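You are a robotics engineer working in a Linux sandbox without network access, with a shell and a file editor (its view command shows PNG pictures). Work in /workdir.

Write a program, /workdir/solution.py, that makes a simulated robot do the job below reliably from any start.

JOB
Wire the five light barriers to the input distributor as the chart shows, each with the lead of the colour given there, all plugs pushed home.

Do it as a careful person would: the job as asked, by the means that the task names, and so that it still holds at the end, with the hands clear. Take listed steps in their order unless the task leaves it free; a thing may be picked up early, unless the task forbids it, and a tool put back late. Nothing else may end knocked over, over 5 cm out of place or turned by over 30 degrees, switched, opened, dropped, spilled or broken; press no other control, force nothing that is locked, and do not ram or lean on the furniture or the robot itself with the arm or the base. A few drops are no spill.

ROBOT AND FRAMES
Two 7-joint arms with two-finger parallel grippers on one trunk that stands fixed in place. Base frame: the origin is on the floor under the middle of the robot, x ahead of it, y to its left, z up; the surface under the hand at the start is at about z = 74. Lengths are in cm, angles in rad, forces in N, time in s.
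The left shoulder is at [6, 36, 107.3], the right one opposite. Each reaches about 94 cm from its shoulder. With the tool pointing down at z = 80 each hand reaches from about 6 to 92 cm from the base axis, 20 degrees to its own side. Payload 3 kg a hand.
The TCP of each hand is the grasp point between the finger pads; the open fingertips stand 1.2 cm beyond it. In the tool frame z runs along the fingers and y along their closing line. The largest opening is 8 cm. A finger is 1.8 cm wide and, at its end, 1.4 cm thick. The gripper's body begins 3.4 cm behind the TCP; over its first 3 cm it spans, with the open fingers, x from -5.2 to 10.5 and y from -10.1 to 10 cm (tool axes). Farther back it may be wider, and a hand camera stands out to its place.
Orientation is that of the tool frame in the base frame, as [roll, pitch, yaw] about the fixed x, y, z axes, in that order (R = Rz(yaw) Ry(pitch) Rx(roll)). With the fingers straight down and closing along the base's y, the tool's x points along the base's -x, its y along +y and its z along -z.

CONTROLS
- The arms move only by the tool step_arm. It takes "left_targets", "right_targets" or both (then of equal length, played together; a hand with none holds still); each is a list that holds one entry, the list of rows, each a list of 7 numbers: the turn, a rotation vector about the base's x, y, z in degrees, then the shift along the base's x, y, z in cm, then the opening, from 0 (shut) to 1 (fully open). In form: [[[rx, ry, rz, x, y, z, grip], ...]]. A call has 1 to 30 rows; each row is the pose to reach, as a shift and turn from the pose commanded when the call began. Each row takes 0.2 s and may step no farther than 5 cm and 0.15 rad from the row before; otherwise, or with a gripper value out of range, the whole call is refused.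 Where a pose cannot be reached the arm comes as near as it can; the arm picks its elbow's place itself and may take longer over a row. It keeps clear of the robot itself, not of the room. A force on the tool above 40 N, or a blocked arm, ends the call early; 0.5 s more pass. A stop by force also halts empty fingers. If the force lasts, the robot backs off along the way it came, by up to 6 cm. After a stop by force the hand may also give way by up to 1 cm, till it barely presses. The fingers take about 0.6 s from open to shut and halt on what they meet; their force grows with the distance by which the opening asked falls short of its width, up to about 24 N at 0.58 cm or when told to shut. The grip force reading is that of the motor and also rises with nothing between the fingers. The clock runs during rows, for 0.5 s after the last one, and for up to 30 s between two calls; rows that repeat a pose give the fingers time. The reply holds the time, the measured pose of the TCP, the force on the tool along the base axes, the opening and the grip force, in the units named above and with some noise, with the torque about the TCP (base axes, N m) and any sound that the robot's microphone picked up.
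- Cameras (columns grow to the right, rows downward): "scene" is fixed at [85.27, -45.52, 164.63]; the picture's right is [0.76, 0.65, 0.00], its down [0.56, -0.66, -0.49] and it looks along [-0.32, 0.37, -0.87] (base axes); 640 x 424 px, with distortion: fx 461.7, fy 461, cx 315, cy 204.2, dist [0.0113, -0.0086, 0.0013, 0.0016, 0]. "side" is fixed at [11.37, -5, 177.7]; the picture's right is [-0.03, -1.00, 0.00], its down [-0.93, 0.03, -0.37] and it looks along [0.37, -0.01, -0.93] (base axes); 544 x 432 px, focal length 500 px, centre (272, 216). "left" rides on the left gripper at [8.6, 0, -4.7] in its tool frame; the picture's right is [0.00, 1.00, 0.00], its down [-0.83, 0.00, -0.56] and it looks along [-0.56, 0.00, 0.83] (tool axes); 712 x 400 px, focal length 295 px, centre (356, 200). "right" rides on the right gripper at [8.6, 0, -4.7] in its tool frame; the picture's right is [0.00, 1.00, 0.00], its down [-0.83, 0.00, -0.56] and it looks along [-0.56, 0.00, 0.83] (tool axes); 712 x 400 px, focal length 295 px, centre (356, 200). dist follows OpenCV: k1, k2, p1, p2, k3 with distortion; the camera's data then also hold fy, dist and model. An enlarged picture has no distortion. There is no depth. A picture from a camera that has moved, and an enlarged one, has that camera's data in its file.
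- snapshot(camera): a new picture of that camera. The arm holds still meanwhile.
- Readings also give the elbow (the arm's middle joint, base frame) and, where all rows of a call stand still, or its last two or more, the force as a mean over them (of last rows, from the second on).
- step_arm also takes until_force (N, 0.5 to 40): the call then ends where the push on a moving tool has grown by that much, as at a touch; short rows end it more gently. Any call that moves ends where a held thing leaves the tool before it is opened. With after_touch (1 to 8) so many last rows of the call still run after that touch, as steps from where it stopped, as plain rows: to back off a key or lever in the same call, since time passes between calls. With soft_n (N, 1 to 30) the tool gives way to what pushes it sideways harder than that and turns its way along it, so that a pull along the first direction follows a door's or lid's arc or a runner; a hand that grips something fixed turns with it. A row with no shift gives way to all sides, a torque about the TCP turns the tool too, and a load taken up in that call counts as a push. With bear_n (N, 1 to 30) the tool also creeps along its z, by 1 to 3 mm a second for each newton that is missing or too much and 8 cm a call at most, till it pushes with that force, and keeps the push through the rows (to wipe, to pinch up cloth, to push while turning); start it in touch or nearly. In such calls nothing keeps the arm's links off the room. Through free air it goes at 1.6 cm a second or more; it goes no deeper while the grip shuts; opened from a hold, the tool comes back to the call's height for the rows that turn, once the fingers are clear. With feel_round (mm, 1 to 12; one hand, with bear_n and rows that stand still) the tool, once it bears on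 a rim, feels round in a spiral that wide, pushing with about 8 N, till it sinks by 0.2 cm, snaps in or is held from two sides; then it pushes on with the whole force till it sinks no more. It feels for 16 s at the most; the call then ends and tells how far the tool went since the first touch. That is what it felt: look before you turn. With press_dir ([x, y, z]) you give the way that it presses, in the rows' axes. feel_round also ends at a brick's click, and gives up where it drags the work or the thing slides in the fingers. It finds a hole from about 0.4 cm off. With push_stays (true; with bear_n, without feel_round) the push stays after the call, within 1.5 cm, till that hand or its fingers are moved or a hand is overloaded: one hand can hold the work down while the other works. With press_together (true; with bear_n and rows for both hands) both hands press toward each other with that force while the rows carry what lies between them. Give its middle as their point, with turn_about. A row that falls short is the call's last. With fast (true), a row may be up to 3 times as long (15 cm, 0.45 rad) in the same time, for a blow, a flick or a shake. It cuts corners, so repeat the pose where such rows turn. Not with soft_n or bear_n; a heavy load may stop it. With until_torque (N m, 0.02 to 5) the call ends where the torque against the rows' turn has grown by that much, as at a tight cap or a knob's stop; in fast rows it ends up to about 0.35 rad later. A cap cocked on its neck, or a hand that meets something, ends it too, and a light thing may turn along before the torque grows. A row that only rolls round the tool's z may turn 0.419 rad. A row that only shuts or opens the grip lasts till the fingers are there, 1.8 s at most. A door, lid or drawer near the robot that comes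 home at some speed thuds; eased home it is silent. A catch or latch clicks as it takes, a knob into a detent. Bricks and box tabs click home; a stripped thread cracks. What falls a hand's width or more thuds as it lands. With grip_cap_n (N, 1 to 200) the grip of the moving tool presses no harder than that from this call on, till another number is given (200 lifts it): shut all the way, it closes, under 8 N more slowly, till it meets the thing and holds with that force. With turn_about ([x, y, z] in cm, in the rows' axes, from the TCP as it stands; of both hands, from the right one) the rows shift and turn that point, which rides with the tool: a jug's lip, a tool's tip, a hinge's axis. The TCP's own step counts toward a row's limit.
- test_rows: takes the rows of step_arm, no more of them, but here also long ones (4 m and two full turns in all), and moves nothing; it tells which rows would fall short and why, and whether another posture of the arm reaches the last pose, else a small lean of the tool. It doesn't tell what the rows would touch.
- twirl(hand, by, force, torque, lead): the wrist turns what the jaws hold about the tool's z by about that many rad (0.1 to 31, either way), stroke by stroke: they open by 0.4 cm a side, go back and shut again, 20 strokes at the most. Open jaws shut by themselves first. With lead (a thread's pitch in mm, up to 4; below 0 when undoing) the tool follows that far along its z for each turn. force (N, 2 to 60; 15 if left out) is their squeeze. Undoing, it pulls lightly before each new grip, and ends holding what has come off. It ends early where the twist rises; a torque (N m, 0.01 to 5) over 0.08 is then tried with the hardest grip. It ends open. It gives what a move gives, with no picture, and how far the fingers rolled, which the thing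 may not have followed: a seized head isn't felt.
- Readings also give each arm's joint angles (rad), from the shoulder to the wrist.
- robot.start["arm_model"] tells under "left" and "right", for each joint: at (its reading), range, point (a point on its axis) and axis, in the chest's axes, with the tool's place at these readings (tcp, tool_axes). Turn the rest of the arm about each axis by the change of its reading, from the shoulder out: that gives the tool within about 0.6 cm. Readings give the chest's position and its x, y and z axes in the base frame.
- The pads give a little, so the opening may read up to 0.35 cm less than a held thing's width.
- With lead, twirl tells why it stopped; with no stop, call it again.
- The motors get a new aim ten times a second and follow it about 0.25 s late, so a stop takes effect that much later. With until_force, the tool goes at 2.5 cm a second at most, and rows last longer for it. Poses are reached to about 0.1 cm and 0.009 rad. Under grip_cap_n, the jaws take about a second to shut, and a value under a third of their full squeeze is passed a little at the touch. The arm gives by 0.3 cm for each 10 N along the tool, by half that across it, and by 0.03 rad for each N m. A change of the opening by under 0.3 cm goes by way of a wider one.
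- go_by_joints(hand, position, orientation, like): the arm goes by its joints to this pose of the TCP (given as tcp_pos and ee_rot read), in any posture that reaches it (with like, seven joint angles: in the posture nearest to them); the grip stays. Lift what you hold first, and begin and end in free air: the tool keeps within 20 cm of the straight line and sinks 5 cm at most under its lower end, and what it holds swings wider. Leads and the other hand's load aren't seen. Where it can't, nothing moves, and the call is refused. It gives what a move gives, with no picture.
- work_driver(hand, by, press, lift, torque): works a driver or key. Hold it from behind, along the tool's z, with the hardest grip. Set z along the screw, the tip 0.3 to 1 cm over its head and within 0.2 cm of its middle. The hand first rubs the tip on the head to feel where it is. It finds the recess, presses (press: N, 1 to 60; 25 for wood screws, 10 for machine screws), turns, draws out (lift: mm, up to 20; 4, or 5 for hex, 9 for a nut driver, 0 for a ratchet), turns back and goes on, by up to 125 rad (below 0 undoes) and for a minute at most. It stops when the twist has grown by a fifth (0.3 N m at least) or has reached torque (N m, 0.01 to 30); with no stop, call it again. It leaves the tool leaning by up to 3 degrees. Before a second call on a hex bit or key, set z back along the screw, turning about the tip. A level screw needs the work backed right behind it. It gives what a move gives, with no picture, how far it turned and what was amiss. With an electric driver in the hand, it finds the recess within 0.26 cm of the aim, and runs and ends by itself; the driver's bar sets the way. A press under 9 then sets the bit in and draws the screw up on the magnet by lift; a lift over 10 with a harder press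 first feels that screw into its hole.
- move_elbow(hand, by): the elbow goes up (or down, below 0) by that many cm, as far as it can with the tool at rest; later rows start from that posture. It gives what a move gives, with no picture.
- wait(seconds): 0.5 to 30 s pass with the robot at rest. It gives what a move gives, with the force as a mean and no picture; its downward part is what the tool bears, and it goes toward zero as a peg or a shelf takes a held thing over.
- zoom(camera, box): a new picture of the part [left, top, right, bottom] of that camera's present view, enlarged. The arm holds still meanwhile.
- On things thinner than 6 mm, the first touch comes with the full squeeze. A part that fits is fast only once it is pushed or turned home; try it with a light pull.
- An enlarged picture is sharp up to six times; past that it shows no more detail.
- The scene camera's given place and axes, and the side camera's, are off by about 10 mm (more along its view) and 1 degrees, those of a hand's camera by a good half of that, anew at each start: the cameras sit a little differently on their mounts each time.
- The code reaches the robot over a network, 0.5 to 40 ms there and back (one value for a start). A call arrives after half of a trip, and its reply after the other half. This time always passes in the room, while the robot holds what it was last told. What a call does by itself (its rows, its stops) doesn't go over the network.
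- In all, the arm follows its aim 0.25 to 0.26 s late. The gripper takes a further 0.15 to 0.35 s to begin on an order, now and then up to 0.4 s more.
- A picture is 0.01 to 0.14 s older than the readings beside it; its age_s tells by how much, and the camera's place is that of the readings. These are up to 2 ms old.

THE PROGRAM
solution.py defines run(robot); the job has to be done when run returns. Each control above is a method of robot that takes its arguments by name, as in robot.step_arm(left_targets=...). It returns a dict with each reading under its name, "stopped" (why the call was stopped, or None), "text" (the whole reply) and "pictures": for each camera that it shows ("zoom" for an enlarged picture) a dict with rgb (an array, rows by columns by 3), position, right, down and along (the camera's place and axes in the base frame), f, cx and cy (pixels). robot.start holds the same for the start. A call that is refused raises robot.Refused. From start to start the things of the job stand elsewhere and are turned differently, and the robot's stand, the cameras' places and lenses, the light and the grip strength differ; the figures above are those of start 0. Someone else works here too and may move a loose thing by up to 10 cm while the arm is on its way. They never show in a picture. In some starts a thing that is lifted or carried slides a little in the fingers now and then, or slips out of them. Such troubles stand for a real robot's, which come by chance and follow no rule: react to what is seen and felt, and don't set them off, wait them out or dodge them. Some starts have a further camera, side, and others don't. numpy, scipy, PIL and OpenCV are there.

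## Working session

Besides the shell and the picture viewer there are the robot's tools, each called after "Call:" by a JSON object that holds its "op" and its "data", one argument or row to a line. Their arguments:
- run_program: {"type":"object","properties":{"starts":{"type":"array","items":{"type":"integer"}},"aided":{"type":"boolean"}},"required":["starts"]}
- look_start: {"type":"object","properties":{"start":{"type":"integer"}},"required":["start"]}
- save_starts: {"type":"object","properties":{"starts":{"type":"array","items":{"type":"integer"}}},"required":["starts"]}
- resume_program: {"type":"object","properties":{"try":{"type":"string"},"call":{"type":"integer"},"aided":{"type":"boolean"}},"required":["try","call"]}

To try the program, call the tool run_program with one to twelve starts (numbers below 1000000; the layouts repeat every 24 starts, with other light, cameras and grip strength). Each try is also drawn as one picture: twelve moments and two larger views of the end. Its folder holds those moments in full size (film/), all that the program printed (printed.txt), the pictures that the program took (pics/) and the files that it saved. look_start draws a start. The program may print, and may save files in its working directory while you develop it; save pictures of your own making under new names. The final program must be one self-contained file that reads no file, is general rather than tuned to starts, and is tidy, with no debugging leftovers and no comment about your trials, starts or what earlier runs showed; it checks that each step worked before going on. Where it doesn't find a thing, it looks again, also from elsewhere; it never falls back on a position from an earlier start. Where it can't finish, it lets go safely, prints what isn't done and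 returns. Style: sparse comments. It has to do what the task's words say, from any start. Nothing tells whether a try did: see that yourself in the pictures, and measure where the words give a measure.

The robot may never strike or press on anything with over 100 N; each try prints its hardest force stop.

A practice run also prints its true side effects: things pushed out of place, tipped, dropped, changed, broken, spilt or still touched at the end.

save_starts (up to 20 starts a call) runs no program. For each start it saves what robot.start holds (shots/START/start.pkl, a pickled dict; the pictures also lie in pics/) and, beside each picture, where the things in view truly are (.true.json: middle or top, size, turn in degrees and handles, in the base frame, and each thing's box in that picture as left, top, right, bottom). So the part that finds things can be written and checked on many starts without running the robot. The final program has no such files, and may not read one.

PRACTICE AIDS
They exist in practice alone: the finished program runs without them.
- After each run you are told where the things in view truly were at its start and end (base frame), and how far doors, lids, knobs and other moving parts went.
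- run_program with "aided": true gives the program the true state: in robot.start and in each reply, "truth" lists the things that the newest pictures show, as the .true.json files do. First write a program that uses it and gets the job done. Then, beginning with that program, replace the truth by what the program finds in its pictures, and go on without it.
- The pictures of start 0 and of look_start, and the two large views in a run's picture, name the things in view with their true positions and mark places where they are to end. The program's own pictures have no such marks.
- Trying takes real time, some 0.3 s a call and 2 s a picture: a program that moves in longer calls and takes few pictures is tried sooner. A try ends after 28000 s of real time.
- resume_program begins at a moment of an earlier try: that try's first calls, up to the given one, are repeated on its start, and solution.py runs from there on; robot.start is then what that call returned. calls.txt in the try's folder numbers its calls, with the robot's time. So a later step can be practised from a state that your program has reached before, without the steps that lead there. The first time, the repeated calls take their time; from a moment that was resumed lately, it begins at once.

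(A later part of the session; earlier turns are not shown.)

Call:
{"op": "run_program", "data": {
  "starts": [148,149,150,151,152,153,154,155,156,157,158,159]
}}

```text
start 148: the program ran to its end; ended at 688 s after 399 calls; force stops 0; side effects: none; picture: runs/039_start148/film.png
truly, at the start (base frame, cm): yellow lead middle [68.6, 7.7, 74.4]; yellow plug middle [64.1, 35.0, 74.7], turned 6.0 degrees; yellow plug middle [73.8, -19.5, 74.7], turned -172.0 degrees; green lead middle [71.6, -3.3, 74.3]; green plug middle [74.2, 24.2, 74.7], turned -9.0 degrees; green plug middle [68.5, -30.9, 74.7], turned 171.0 degrees; blue lead middle [53.5, 6.9, 74.5]; blue plug middle [57.8, 34.2, 74.7], turned 173.0 degrees; blue plug middle [50.2, -20.3, 74.7], turned -6.0 degrees; red lead middle [60.4, -9.4, 74.3]; red plug middle [61.5, 18.2, 74.7], turned -2.0 degrees; red plug middle [59.1, -37.0, 74.7], turned 178.0 degrees; black lead middle [52.0, -12.9, 74.3]; black plug middle [53.3, 14.6, 74.7], turned -8.0 degrees; black plug middle [50.2, -40.5, 74.7], turned 177.0 degrees
truly, at the end (base frame, cm): yellow lead middle [62.0, 0.5, 76.1]; yellow plug middle [73.7, 19.0, 78.2], turned -89.0 degrees; yellow plug middle [73.6, -14.2, 78.2], turned -91.0 degrees; green lead middle [62.6, -3.7, 75.6]; green plug middle [73.7, 14.0, 78.2], turned -87.0 degrees; green plug middle [73.6, -22.6, 78.2], turned -91.0 degrees; blue lead middle [60.0, -3.1, 75.7]; blue plug middle [73.7, 9.0, 78.2], turned 88.0 degrees; blue plug middle [73.6, -10.0, 78.2], turned 91.0 degrees; red lead middle [62.2, -8.6, 75.8]; red plug middle [73.6, 4.0, 78.2], turned -88.0 degrees; red plug middle [73.6, -26.8, 78.2], turned -91.0 degrees; black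 lead middle [59.2, -10.2, 75.9]; black plug middle [73.6, -1.0, 78.2], turned -88.0 degrees; black plug middle [73.6, -18.4, 78.2], turned -94.0 degrees
All ten plugs are home.

start 149: the program ran to its end; ended at 686 s after 411 calls; force stops 0; side effects: none; picture: runs/039_start149/film.png
truly, at the start (base frame, cm): yellow lead middle [64.4, -9.8, 74.3]; yellow plug middle [65.4, 17.8, 74.7], turned -9.0 degrees; yellow plug middle [65.1, -37.4, 74.7], turned 179.0 degrees; green lead middle [67.6, 4.9, 74.3]; green plug middle [69.5, 32.3, 74.7], turned -8.0 degrees; green plug middle [66.2, -22.5, 74.7], turned -175.0 degrees; blue lead middle [49.9, -3.7, 74.3]; blue plug middle [50.6, 23.9, 74.7], turned -2.0 degrees; blue plug middle [48.8, -31.3, 74.7], turned 178.0 degrees; red lead middle [69.4, -1.6, 74.4]; red plug middle [63.2, 25.0, 74.7], turned 5.0 degrees; red plug middle [69.6, -27.6, 74.7], turned 152.0 degrees; black lead middle [58.1, 8.1, 74.3]; black plug middle [60.8, 35.6, 74.7], turned -6.0 degrees; black plug middle [55.1, -19.4, 74.7], turned 174.0 degrees
truly, at the end (base frame, cm): yellow lead middle [62.0, 5.5, 76.0]; yellow plug middle [73.7, 24.0, 78.2], turned 90.0 degrees; yellow plug middle [73.6, -9.2, 78.3], turned -96.0 degrees; green lead middle [62.5, 1.0, 75.9]; green plug middle [73.7, 19.0, 78.2], turned -89.0 degrees; green plug middle [73.6, -17.6, 78.2], turned -91.0 degrees; blue lead middle [59.6, 2.5, 75.8]; blue plug middle [73.6, 14.0, 78.2], turned -89.0 degrees; blue plug middle [73.6, -5.0, 78.2], turned -92.0 degrees; red lead middle [61.7, -4.1, 75.8]; red plug middle [73.7, 9.0, 78.2], turned 89.0 degrees; red plug middle [73.6, -21.8, 78.2], turned -93.0 degrees; black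 lead middle [61.5, 0.2, 76.0]; black plug middle [73.7, 4.0, 78.2], turned -90.0 degrees; black plug middle [73.6, -13.4, 78.2], turned -91.0 degrees
Trying again: stopped in row 2 (right hand): the force on the tool changed by as much as was asked; the commanded pose now lies on the row's line, as far along as the tool got.
All ten plugs are home.

start 150: the program ran to its end; ended at 716 s after 422 calls; force stops 0; side effects: none; picture: runs/039_start150/film.png
truly, at the start (base frame, cm): yellow lead middle [56.2, 5.2, 74.3]; yellow plug middle [51.5, 32.4, 74.7], turned 9.0 degrees; yellow plug middle [60.4, -22.1, 74.7], turned -176.0 degrees; green lead middle [56.5, -15.6, 74.4]; green plug middle [58.5, 11.6, 74.7], turned 0.0 degrees; green plug middle [56.1, -43.0, 74.7], turned 177.0 degrees; blue lead middle [41.7, 4.8, 74.4]; blue plug middle [44.8, 32.2, 74.7], turned -7.0 degrees; blue plug middle [38.3, -22.6, 74.7], turned 173.0 degrees; red lead middle [50.6, -3.6, 74.3]; red plug middle [50.3, 24.0, 74.7], turned 0.0 degrees; red plug middle [50.6, -31.3, 74.7], turned -180.0 degrees; black lead middle [41.5, -1.4, 74.3]; black plug middle [38.2, 26.1, 74.7], turned 7.0 degrees; black plug middle [44.5, -28.9, 74.7], turned -173.0 degrees; wiring chart middle [84.5, -6.6, 87.3], turned -90.0 degrees
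truly, at the end (base frame, cm): yellow lead middle [51.7, 1.4, 75.9]; yellow plug middle [63.6, 19.0, 78.2], turned -89.0 degrees; yellow plug middle [63.6, -14.2, 78.2], turned -100.0 degrees; green lead middle [52.5, -4.6, 75.7]; green plug middle [63.6, 14.0, 78.2], turned -89.0 degrees; green plug middle [63.6, -22.6, 78.2], turned -104.0 degrees; blue lead middle [51.6, -4.8, 76.1]; blue plug middle [63.6, 9.0, 78.2], turned -72.0 degrees; blue plug middle [63.6, -10.0, 78.2], turned 91.0 degrees; red lead middle [51.3, -11.1, 75.7]; red plug middle [63.6, 4.0, 78.2], turned 92.0 degrees; red plug middle [63.6, -26.8, 78.2], turned -90.0 degrees; black lead middle [51.6, -5.0, 76.0]; black plug middle [63.6, -1.0, 78.2], turned 89.0 degrees; black plug middle [63.6, -18.4, 78.2], turned 90.0 degrees
All ten plugs are home.

start 151: the program ran to its end; ended at 742 s after 440 calls; force stops 0; side effects: none; picture: runs/039_start151/film.png
truly, at the start (base frame, cm): yellow lead middle [57.3, 6.8, 74.3]; yellow plug middle [58.2, 34.4, 74.7], turned -2.0 degrees; yellow plug middle [56.5, -20.8, 74.7], turned -180.0 degrees; green lead middle [64.2, -4.3, 74.4]; green plug middle [70.5, 22.6, 74.7], turned -20.0 degrees; green plug middle [57.5, -31.1, 74.7], turned 162.0 degrees; blue lead middle [56.0, 5.9, 74.4]; blue plug middle [50.3, 32.9, 74.7], turned -169.0 degrees; blue plug middle [64.1, -20.3, 74.7], turned 24.0 degrees; red lead middle [69.5, -12.0, 74.3]; red plug middle [73.4, 15.3, 74.7], turned 165.0 degrees; red plug middle [68.0, -39.7, 74.7], turned -3.0 degrees; black lead middle [54.6, -7.1, 74.3]; black plug middle [56.3, 20.5, 74.7], turned -12.0 degrees; black plug middle [54.9, -34.7, 74.7], turned -179.0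 degrees
truly, at the end (base frame, cm): yellow lead middle [61.6, 7.4, 75.8]; yellow plug middle [73.7, 24.0, 78.2], turned -90.0 degrees; yellow plug middle [73.6, -9.2, 78.2], turned -92.0 degrees; green lead middle [62.3, 0.3, 76.0]; green plug middle [73.6, 19.0, 78.2], turned -90.0 degrees; green plug middle [73.6, -17.6, 78.2], turned -90.0 degrees; blue lead middle [60.1, 1.2, 75.9]; blue plug middle [73.7, 14.0, 78.2], turned -90.0 degrees; blue plug middle [73.6, -5.0, 78.2], turned -90.0 degrees; red lead middle [61.1, -6.7, 75.5]; red plug middle [73.6, 9.0, 78.2], turned 90.0 degrees; red plug middle [73.6, -21.8, 78.2], turned 90.0 degrees; black lead middle [62.0, -0.2, 76.1]; black plug middle [73.7, 4.0, 78.2], turned -90.0 degrees; black plug middle [73.6, -13.4, 78.2], turned -90.0 degrees
All ten plugs are home.

start 152: the program ran to its end; ended at 838 s after 480 calls; force stops 0; side effects: none; picture: runs/039_start152/film.png
truly, at the start (base frame, cm): yellow lead middle [58.9, 6.8, 74.3]; yellow plug middle [57.4, 34.4, 74.7], turned 3.0 degrees; yellow plug middle [60.0, -20.8, 74.7], turned -177.0 degrees; green lead middle [71.6, -4.1, 74.3]; green plug middle [74.2, 23.4, 74.7], turned -6.0 degrees; green plug middle [71.3, -31.7, 74.7], turned -175.0 degrees; blue lead middle [54.9, 9.1, 74.3]; blue plug middle [53.6, 36.7, 74.7], turned 2.0 degrees; blue plug middle [55.8, -18.5, 74.7], turned -178.0 degrees; red lead middle [70.3, 8.4, 74.4]; red plug middle [68.7, 36.0, 74.7], turned -176.0 degrees; red plug middle [72.8, -19.0, 74.7], turned 3.0 degrees; black lead middle [64.8, -1.1, 74.3]; black plug middle [63.6, 26.5, 74.7], turned 2.0 degrees; black plug middle [65.8, -28.8, 74.7], turned -178.0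 degrees
truly, at the end (base frame, cm): yellow lead middle [62.3, 5.4, 75.9]; yellow plug middle [73.6, 24.0, 78.2], turned -90.0 degrees; yellow plug middle [73.6, -9.2, 78.2], turned -90.0 degrees; green lead middle [62.2, 0.1, 76.1]; green plug middle [73.6, 19.0, 78.2], turned -88.0 degrees; green plug middle [73.6, -17.6, 78.2], turned -94.0 degrees; blue lead middle [60.2, 0.9, 76.0]; blue plug middle [73.6, 14.0, 78.2], turned -89.0 degrees; blue plug middle [73.6, -5.0, 78.2], turned 94.0 degrees; red lead middle [61.7, -4.8, 75.8]; red plug middle [73.6, 9.0, 78.2], turned -89.0 degrees; red plug middle [73.6, -21.8, 78.2], turned -92.0 degrees; black lead middle [63.0, -4.4, 75.8]; black plug middle [73.6, 4.0, 78.2], turned -90.0 degrees; black plug middle [73.6, -13.4, 78.2], turned -90.0 degrees
All ten plugs are home.

start 153: the program ran to its end; ended at 761 s after 454 calls; force stops 0; side effects: none; picture: runs/039_start153/film.png
truly, at the start (base frame, cm): yellow lead middle [54.5, -19.0, 74.3]; yellow plug middle [53.8, 8.6, 74.7], turned 175.0 degrees; yellow plug middle [54.9, -46.7, 74.7], turned -4.0 degrees; green lead middle [65.0, -20.9, 74.3]; green plug middle [64.0, 6.7, 74.7], turned 2.0 degrees; green plug middle [65.7, -48.6, 74.7], turned -178.0 degrees; blue lead middle [48.1, -10.4, 74.3]; blue plug middle [43.9, 16.9, 74.7], turned 12.0 degrees; blue plug middle [48.7, -38.0, 74.7], turned 173.0 degrees; red lead middle [54.9, -22.4, 74.4]; red plug middle [60.0, 4.6, 74.7], turned -12.0 degrees; red plug middle [47.9, -49.1, 74.7], turned 167.0 degrees; black lead middle [52.0, -10.7, 74.5]; black plug middle [56.8, 16.2, 74.7], turned -9.0 degrees; black plug middle [46.9, -37.6, 74.7], turned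 176.0 degrees
truly, at the end (base frame, cm): yellow lead middle [57.1, -4.6, 75.8]; yellow plug middle [68.6, 14.0, 78.2], turned -89.0 degrees; yellow plug middle [68.6, -19.2, 78.2], turned 90.0 degrees; green lead middle [57.4, -9.2, 76.2]; green plug middle [68.6, 9.0, 78.2], turned 90.0 degrees; green plug middle [68.6, -27.6, 78.2], turned 93.0 degrees; blue lead middle [54.5, -7.6, 76.0]; blue plug middle [68.6, 4.0, 78.2], turned -89.0 degrees; blue plug middle [68.6, -15.0, 78.2], turned -91.0 degrees; red lead middle [57.5, -13.5, 75.8]; red plug middle [68.6, -1.0, 78.2], turned -89.0 degrees; red plug middle [68.6, -31.8, 78.2], turned -88.0 degrees; black lead middle [55.3, -11.5, 75.7]; black plug middle [68.6, -6.0, 78.2], turned -89.0 degrees; black plug middle [68.6, -23.4, 78.2], turned -90.0 degrees
All ten plugs are home.

start 154: the program ran to its end; ended at 700 s after 395 calls; force stops 0; side effects: none; picture: runs/039_start154/film.png
truly, at the start (base frame, cm): yellow lead middle [58.6, -3.7, 74.3]; yellow plug middle [58.3, 24.0, 74.7], turned 0.0 degrees; yellow plug middle [58.6, -31.3, 74.7], turned -180.0 degrees; green lead middle [65.4, -11.1, 74.3]; green plug middle [65.2, 16.6, 74.7], turned 0.0 degrees; green plug middle [65.1, -38.7, 74.7], turned 178.0 degrees; blue lead middle [53.4, 8.7, 74.4]; blue plug middle [55.1, 36.2, 74.7], turned -4.0 degrees; blue plug middle [51.0, -18.8, 74.7], turned 176.0 degrees; red lead middle [68.0, 0.0, 74.3]; red plug middle [70.9, 27.5, 74.7], turned -6.0 degrees; red plug middle [61.9, -26.8, 74.7], turned 158.0 degrees; black lead middle [53.4, -0.1, 74.3]; black plug middle [51.3, 27.4, 74.7], turned 4.0 degrees; black plug middle [55.1, -27.7, 74.7], turned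 -176.0 degrees
truly, at the end (base frame, cm): yellow lead middle [62.4, 4.8, 75.9]; yellow plug middle [73.6, 24.0, 78.2], turned -88.0 degrees; yellow plug middle [73.6, -9.2, 78.2], turned -91.0 degrees; green lead middle [62.3, 0.6, 76.5]; green plug middle [73.6, 19.0, 78.2], turned -86.0 degrees; green plug middle [73.6, -17.6, 78.2], turned 90.0 degrees; blue lead middle [59.5, 2.6, 75.8]; blue plug middle [73.6, 14.0, 78.2], turned -89.0 degrees; blue plug middle [73.6, -5.0, 78.2], turned -91.0 degrees; red lead middle [63.0, -3.3, 75.9]; red plug middle [73.6, 9.0, 78.2], turned 94.0 degrees; red plug middle [73.6, -21.8, 78.2], turned 90.0 degrees; black lead middle [59.7, -1.9, 75.9]; black plug middle [73.6, 4.0, 78.2], turned -86.0 degrees; black plug middle [73.6, -13.4, 78.2], turned -91.0 degrees
All ten plugs are home.

start 155: the program ran to its end; ended at 774 s after 443 calls; force stops 0; side effects: none; picture: runs/039_start155/film.png
truly, at the start (base frame, cm): yellow lead middle [61.9, 4.7, 74.3]; yellow plug middle [65.0, 32.2, 74.7], turned -7.0 degrees; yellow plug middle [58.5, -22.7, 74.7], turned 173.0 degrees; green lead middle [71.4, -7.9, 74.3]; green plug middle [70.7, 19.7, 74.7], turned 1.0 degrees; green plug middle [71.8, -35.6, 74.7], turned -179.0 degrees; blue lead middle [49.8, -3.4, 74.3]; blue plug middle [50.0, 24.2, 74.7], turned -1.0 degrees; blue plug middle [49.3, -31.1, 74.7], turned 179.0 degrees; red lead middle [66.2, -15.8, 74.3]; red plug middle [65.2, 11.8, 74.7], turned 2.0 degrees; red plug middle [66.8, -43.5, 74.7], turned -178.0 degrees; black lead middle [56.2, -16.5, 74.3]; black plug middle [54.5, 11.1, 74.7], turned 3.0 degrees; black plug middle [57.5, -44.1, 74.7], turned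 -177.0 degrees
truly, at the end (base frame, cm): yellow lead middle [61.5, 1.7, 75.8]; yellow plug middle [73.6, 19.0, 78.2], turned -89.0 degrees; yellow plug middle [73.6, -14.2, 78.2], turned -90.0 degrees; green lead middle [62.5, -4.8, 75.9]; green plug middle [73.6, 14.0, 78.2], turned -89.0 degrees; green plug middle [73.6, -22.6, 78.2], turned -91.0 degrees; blue lead middle [60.2, -4.2, 75.9]; blue plug middle [73.6, 9.0, 78.2], turned -84.0 degrees; blue plug middle [73.6, -10.0, 78.2], turned -94.0 degrees; red lead middle [62.2, -9.9, 75.7]; red plug middle [73.6, 4.0, 78.2], turned -90.0 degrees; red plug middle [73.6, -26.8, 78.2], turned -90.0 degrees; black lead middle [59.3, -9.3, 76.0]; black plug middle [73.6, -1.0, 78.2], turned -89.0 degrees; black plug middle [73.6, -18.4, 78.2], turned -91.0 degrees
All ten plugs are home.

start 156: the program ran to its end; ended at 680 s after 393 calls; force stops 0; side effects: none; picture: runs/039_start156/film.png
truly, at the start (base frame, cm): yellow lead middle [63.3, 1.4, 74.3]; yellow plug middle [62.7, 29.0, 74.7], turned 1.0 degrees; yellow plug middle [63.5, -26.2, 74.7], turned -179.0 degrees; green lead middle [74.0, -15.8, 74.3]; green plug middle [73.2, 11.7, 74.7], turned 1.0 degrees; green plug middle [74.2, -43.3, 74.7], turned -179.0 degrees; blue lead middle [54.8, 1.4, 74.3]; blue plug middle [54.3, 29.0, 74.7], turned 1.0 degrees; blue plug middle [55.0, -26.3, 74.7], turned -179.0 degrees; red lead middle [73.5, -14.7, 74.4]; red plug middle [68.3, 12.5, 74.7], turned 7.0 degrees; red plug middle [78.8, -41.8, 74.7], turned -172.0 degrees; black lead middle [61.4, -11.3, 74.3]; black plug middle [58.7, 16.2, 74.7], turned 5.0 degrees; black plug middle [63.8, -38.8, 74.7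], turned -175.0 degrees
truly, at the end (base frame, cm): yellow lead middle [67.7, -0.4, 76.1]; yellow plug middle [78.7, 19.0, 78.2], turned -90.0 degrees; yellow plug middle [78.6, -14.2, 78.2], turned -95.0 degrees; green lead middle [67.6, -4.8, 75.9]; green plug middle [78.7, 14.0, 78.2], turned 93.0 degrees; green plug middle [78.6, -22.6, 78.2], turned 90.0 degrees; blue lead middle [64.3, -0.7, 75.9]; blue plug middle [78.6, 9.0, 78.2], turned -89.0 degrees; blue plug middle [78.6, -10.0, 78.2], turned -91.0 degrees; red lead middle [66.1, -11.9, 75.5]; red plug middle [78.6, 4.0, 78.2], turned -86.0 degrees; red plug middle [78.6, -26.8, 78.2], turned -92.0 degrees; black lead middle [64.5, -7.2, 76.0]; black plug middle [78.6, -1.0, 78.2], turned -88.0 degrees; black plug middle [78.6, -18.4, 78.2], turned -91.0 degrees
All ten plugs are home.

start 157: the program ran to its end; ended at 722 s after 422 calls; force stops 0; side effects: none; picture: runs/039_start157/film.png
truly, at the start (base frame, cm): yellow lead middle [49.9, 8.0, 74.3]; yellow plug middle [50.5, 35.5, 74.7], turned -3.0 degrees; yellow plug middle [49.5, -19.3, 74.7], turned 168.0 degrees; green lead middle [60.0, 5.8, 74.4]; green plug middle [65.0, 32.5, 74.7], turned -1.0 degrees; green plug middle [55.8, -21.0, 74.7], turned 173.0 degrees; blue lead middle [41.8, 7.4, 74.3]; blue plug middle [41.4, 35.1, 74.7], turned 0.0 degrees; blue plug middle [41.8, -20.2, 74.7], turned -180.0 degrees; red lead middle [61.1, -8.6, 74.3]; red plug middle [59.9, 18.9, 74.7], turned -1.0 degrees; red plug middle [60.4, -36.1, 74.7], turned 179.0 degrees; black lead middle [48.7, 1.3, 74.4]; black plug middle [51.7, 28.4, 74.7], turned 2.0 degrees; black plug middle [47.7, -25.8,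 74.7], turned -171.0 degrees
truly, at the end (base frame, cm): yellow lead middle [52.9, 4.5, 76.0]; yellow plug middle [63.7, 24.0, 78.2], turned -90.0 degrees; yellow plug middle [63.6, -9.2, 78.2], turned -92.0 degrees; green lead middle [52.1, 0.7, 76.2]; green plug middle [63.6, 19.0, 78.2], turned -91.0 degrees; green plug middle [63.6, -17.6, 78.2], turned 95.0 degrees; blue lead middle [49.5, 2.7, 75.8]; blue plug middle [63.7, 14.0, 78.2], turned -90.0 degrees; blue plug middle [63.6, -5.0, 78.2], turned -94.0 degrees; red lead middle [51.7, -4.5, 76.4]; red plug middle [63.7, 9.0, 78.2], turned -90.0 degrees; red plug middle [63.6, -21.8, 78.2], turned -92.0 degrees; black lead middle [50.8, -0.7, 75.8]; black plug middle [63.6, 4.0, 78.2], turned 90.0 degrees; black plug middle [63.6, -13.4, 78.2], turned -90.0 degrees
All ten plugs are home.

start 158: the program ran to its end; ended at 873 s after 509 calls; force stops 0; side effects: none; picture: runs/039_start158/film.png
truly, at the start (base frame, cm): yellow lead middle [64.9, -20.9, 74.4]; yellow plug middle [66.6, 6.6, 74.7], turned -5.0 degrees; yellow plug middle [61.7, -48.3, 74.7], turned 168.0 degrees; green lead middle [67.3, -2.6, 74.4]; green plug middle [69.1, 24.9, 74.7], turned -6.0 degrees; green plug middle [64.9, -30.1, 74.7], turned 174.0 degrees; blue lead middle [49.6, -3.2, 74.3]; blue plug middle [52.4, 24.3, 74.7], turned -6.0 degrees; blue plug middle [46.4, -30.7, 74.7], turned 174.0 degrees; red lead middle [63.1, -10.3, 74.3]; red plug middle [64.7, 17.2, 74.7], turned -3.0 degrees; red plug middle [55.9, -36.6, 74.7], turned 151.0 degrees; black lead middle [55.1, -10.1, 74.3]; black plug middle [59.2, 17.2, 74.7], turned -9.0 degrees; black plug middle [50.6, -37.4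, 74.7], turned 171.0 degrees
truly, at the end (base frame, cm): yellow lead middle [56.9, -3.4, 76.3]; yellow plug middle [68.7, 14.0, 78.2], turned 90.0 degrees; yellow plug middle [68.6, -19.2, 78.2], turned -89.0 degrees; green lead middle [57.4, -9.8, 76.0]; green plug middle [68.6, 9.0, 78.2], turned -89.0 degrees; green plug middle [68.6, -27.6, 78.2], turned -94.0 degrees; blue lead middle [54.5, -7.7, 76.0]; blue plug middle [68.6, 4.0, 78.2], turned -89.0 degrees; blue plug middle [68.6, -15.0, 78.2], turned -92.0 degrees; red lead middle [57.4, -13.3, 75.9]; red plug middle [68.6, -1.0, 78.2], turned 89.0 degrees; red plug middle [68.6, -31.8, 78.2], turned -91.0 degrees; black lead middle [57.1, -10.8, 76.0]; black plug middle [68.6, -6.0, 78.2], turned -90.0 degrees; black plug middle [68.6, -23.4, 78.2], turned -90.0 degrees
All ten plugs are home.

start 159: the program ran to its end; ended at 730 s after 428 calls; force stops 0; side effects: none; picture: runs/039_start159/film.png
truly, at the start (base frame, cm): yellow lead middle [70.5, 1.3, 74.5]; yellow plug middle [64.2, 28.2, 74.7], turned -170.0 degrees; yellow plug middle [77.0, -25.4, 74.7], turned 3.0 degrees; green lead middle [71.5, -20.5, 74.3]; green plug middle [73.0, 6.8, 74.7], turned 9.0 degrees; green plug middle [68.6, -47.9, 74.7], turned 174.0 degrees; blue lead middle [55.3, -2.5, 74.3]; blue plug middle [55.8, 25.2, 74.7], turned -1.0 degrees; blue plug middle [54.5, -30.1, 74.7], turned 179.0 degrees; red lead middle [66.1, -17.7, 74.3]; red plug middle [66.7, 9.9, 74.7], turned 0.0 degrees; red plug middle [64.8, -45.3, 74.7], turned 178.0 degrees; black lead middle [66.1, 0.9, 74.3]; black plug middle [70.2, 28.1, 74.7], turned 0.0 degrees; black plug middle [61.0, -26.3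, 74.7], turned 170.0 degrees
truly, at the end (base frame, cm): yellow lead middle [67.1, -3.3, 75.8]; yellow plug middle [78.6, 14.0, 78.2], turned -90.0 degrees; yellow plug middle [78.6, -19.2, 78.2], turned -91.0 degrees; green lead middle [67.4, -9.8, 75.8]; green plug middle [78.6, 9.0, 78.2], turned -87.0 degrees; green plug middle [78.6, -27.6, 78.2], turned 92.0 degrees; blue lead middle [64.5, -7.5, 75.9]; blue plug middle [78.6, 4.0, 78.2], turned -90.0 degrees; blue plug middle [78.6, -15.0, 78.2], turned -92.0 degrees; red lead middle [68.2, -12.5, 75.8]; red plug middle [78.6, -1.0, 78.2], turned -93.0 degrees; red plug middle [78.6, -31.8, 78.2], turned -90.0 degrees; black lead middle [64.2, -15.4, 75.9]; black plug middle [78.6, -6.0, 78.3], turned -94.0 degrees; black plug middle [78.6, -23.4, 78.2], turned 104.0 degrees
All ten plugs are home.
```

```bash
cd /workdir; cat /tmp/fin.py; python3 /tmp/fin.py 039 148 154 view/f1.png; python3 /tmp/fin.py 039 154 160 view/f2.png; cmp solution.py /tmp/solution_final_v11.py && echo same
```

```text
import cv2,glob,os,numpy as np,sys
rows=[]
for s in range(int(sys.argv[2]),int(sys.argv[3])):
    fs=sorted(glob.glob(f'runs/{sys.argv[1]}_start{s}/pics/*_zoom.png'),key=lambda f:int(os.path.basename(f).split('_')[0]))[-2:]
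    ims=[cv2.imread(f)[::-1,::-1] for f in fs]
    print(s,[ (os.path.basename(f),i.shape) for f,i in zip(fs,ims)])
    ims=[cv2.resize(i,(760,int(760*i.shape[0]/i.shape[1])),interpolation=cv2.INTER_AREA) for i in ims]
    h=max(i.shape[0] for i in ims)
    ims=[np.pad(i,((0,h-i.shape[0]),(0,4),(0,0))) for i in ims]
    r=np.hstack(ims).copy(); cv2.putText(r,str(s),(5,22),0,0.7,(255,0,255),2); rows.append(r)
cv2.imwrite(sys.argv[4],np.vstack(rows))
148 [('446_zoom.png', (400, 712, 3)), ('447_zoom.png', (400, 712, 3))]
149 [('457_zoom.png', (400, 712, 3)), ('458_zoom.png', (400, 712, 3))]
150 [('468_zoom.png', (400, 712, 3)), ('469_zoom.png', (400, 712, 3))]
151 [('489_zoom.png', (400, 712, 3)), ('490_zoom.png', (400, 712, 3))]
152 [('531_zoom.png', (400, 712, 3)), ('532_zoom.png', (400, 712, 3))]
153 [('503_zoom.png', (400, 712, 3)), ('504_zoom.png', (400, 712, 3))]
154 [('441_zoom.png', (400, 712, 3)), ('442_zoom.png', (400, 712, 3))]
155 [('492_zoom.png', (400, 712, 3)), ('493_zoom.png', (400, 712, 3))]
156 [('439_zoom.png', (400, 712, 3)), ('440_zoom.png', (400, 712, 3))]
157 [('470_zoom.png', (400, 712, 3)), ('471_zoom.png', (400, 712, 3))]
158 [('561_zoom.png', (400, 712, 3)), ('562_zoom.png', (400, 712, 3))]
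159 [('476_zoom.png', (400, 712, 3)), ('477_zoom.png', (400, 712, 3))]
same
```

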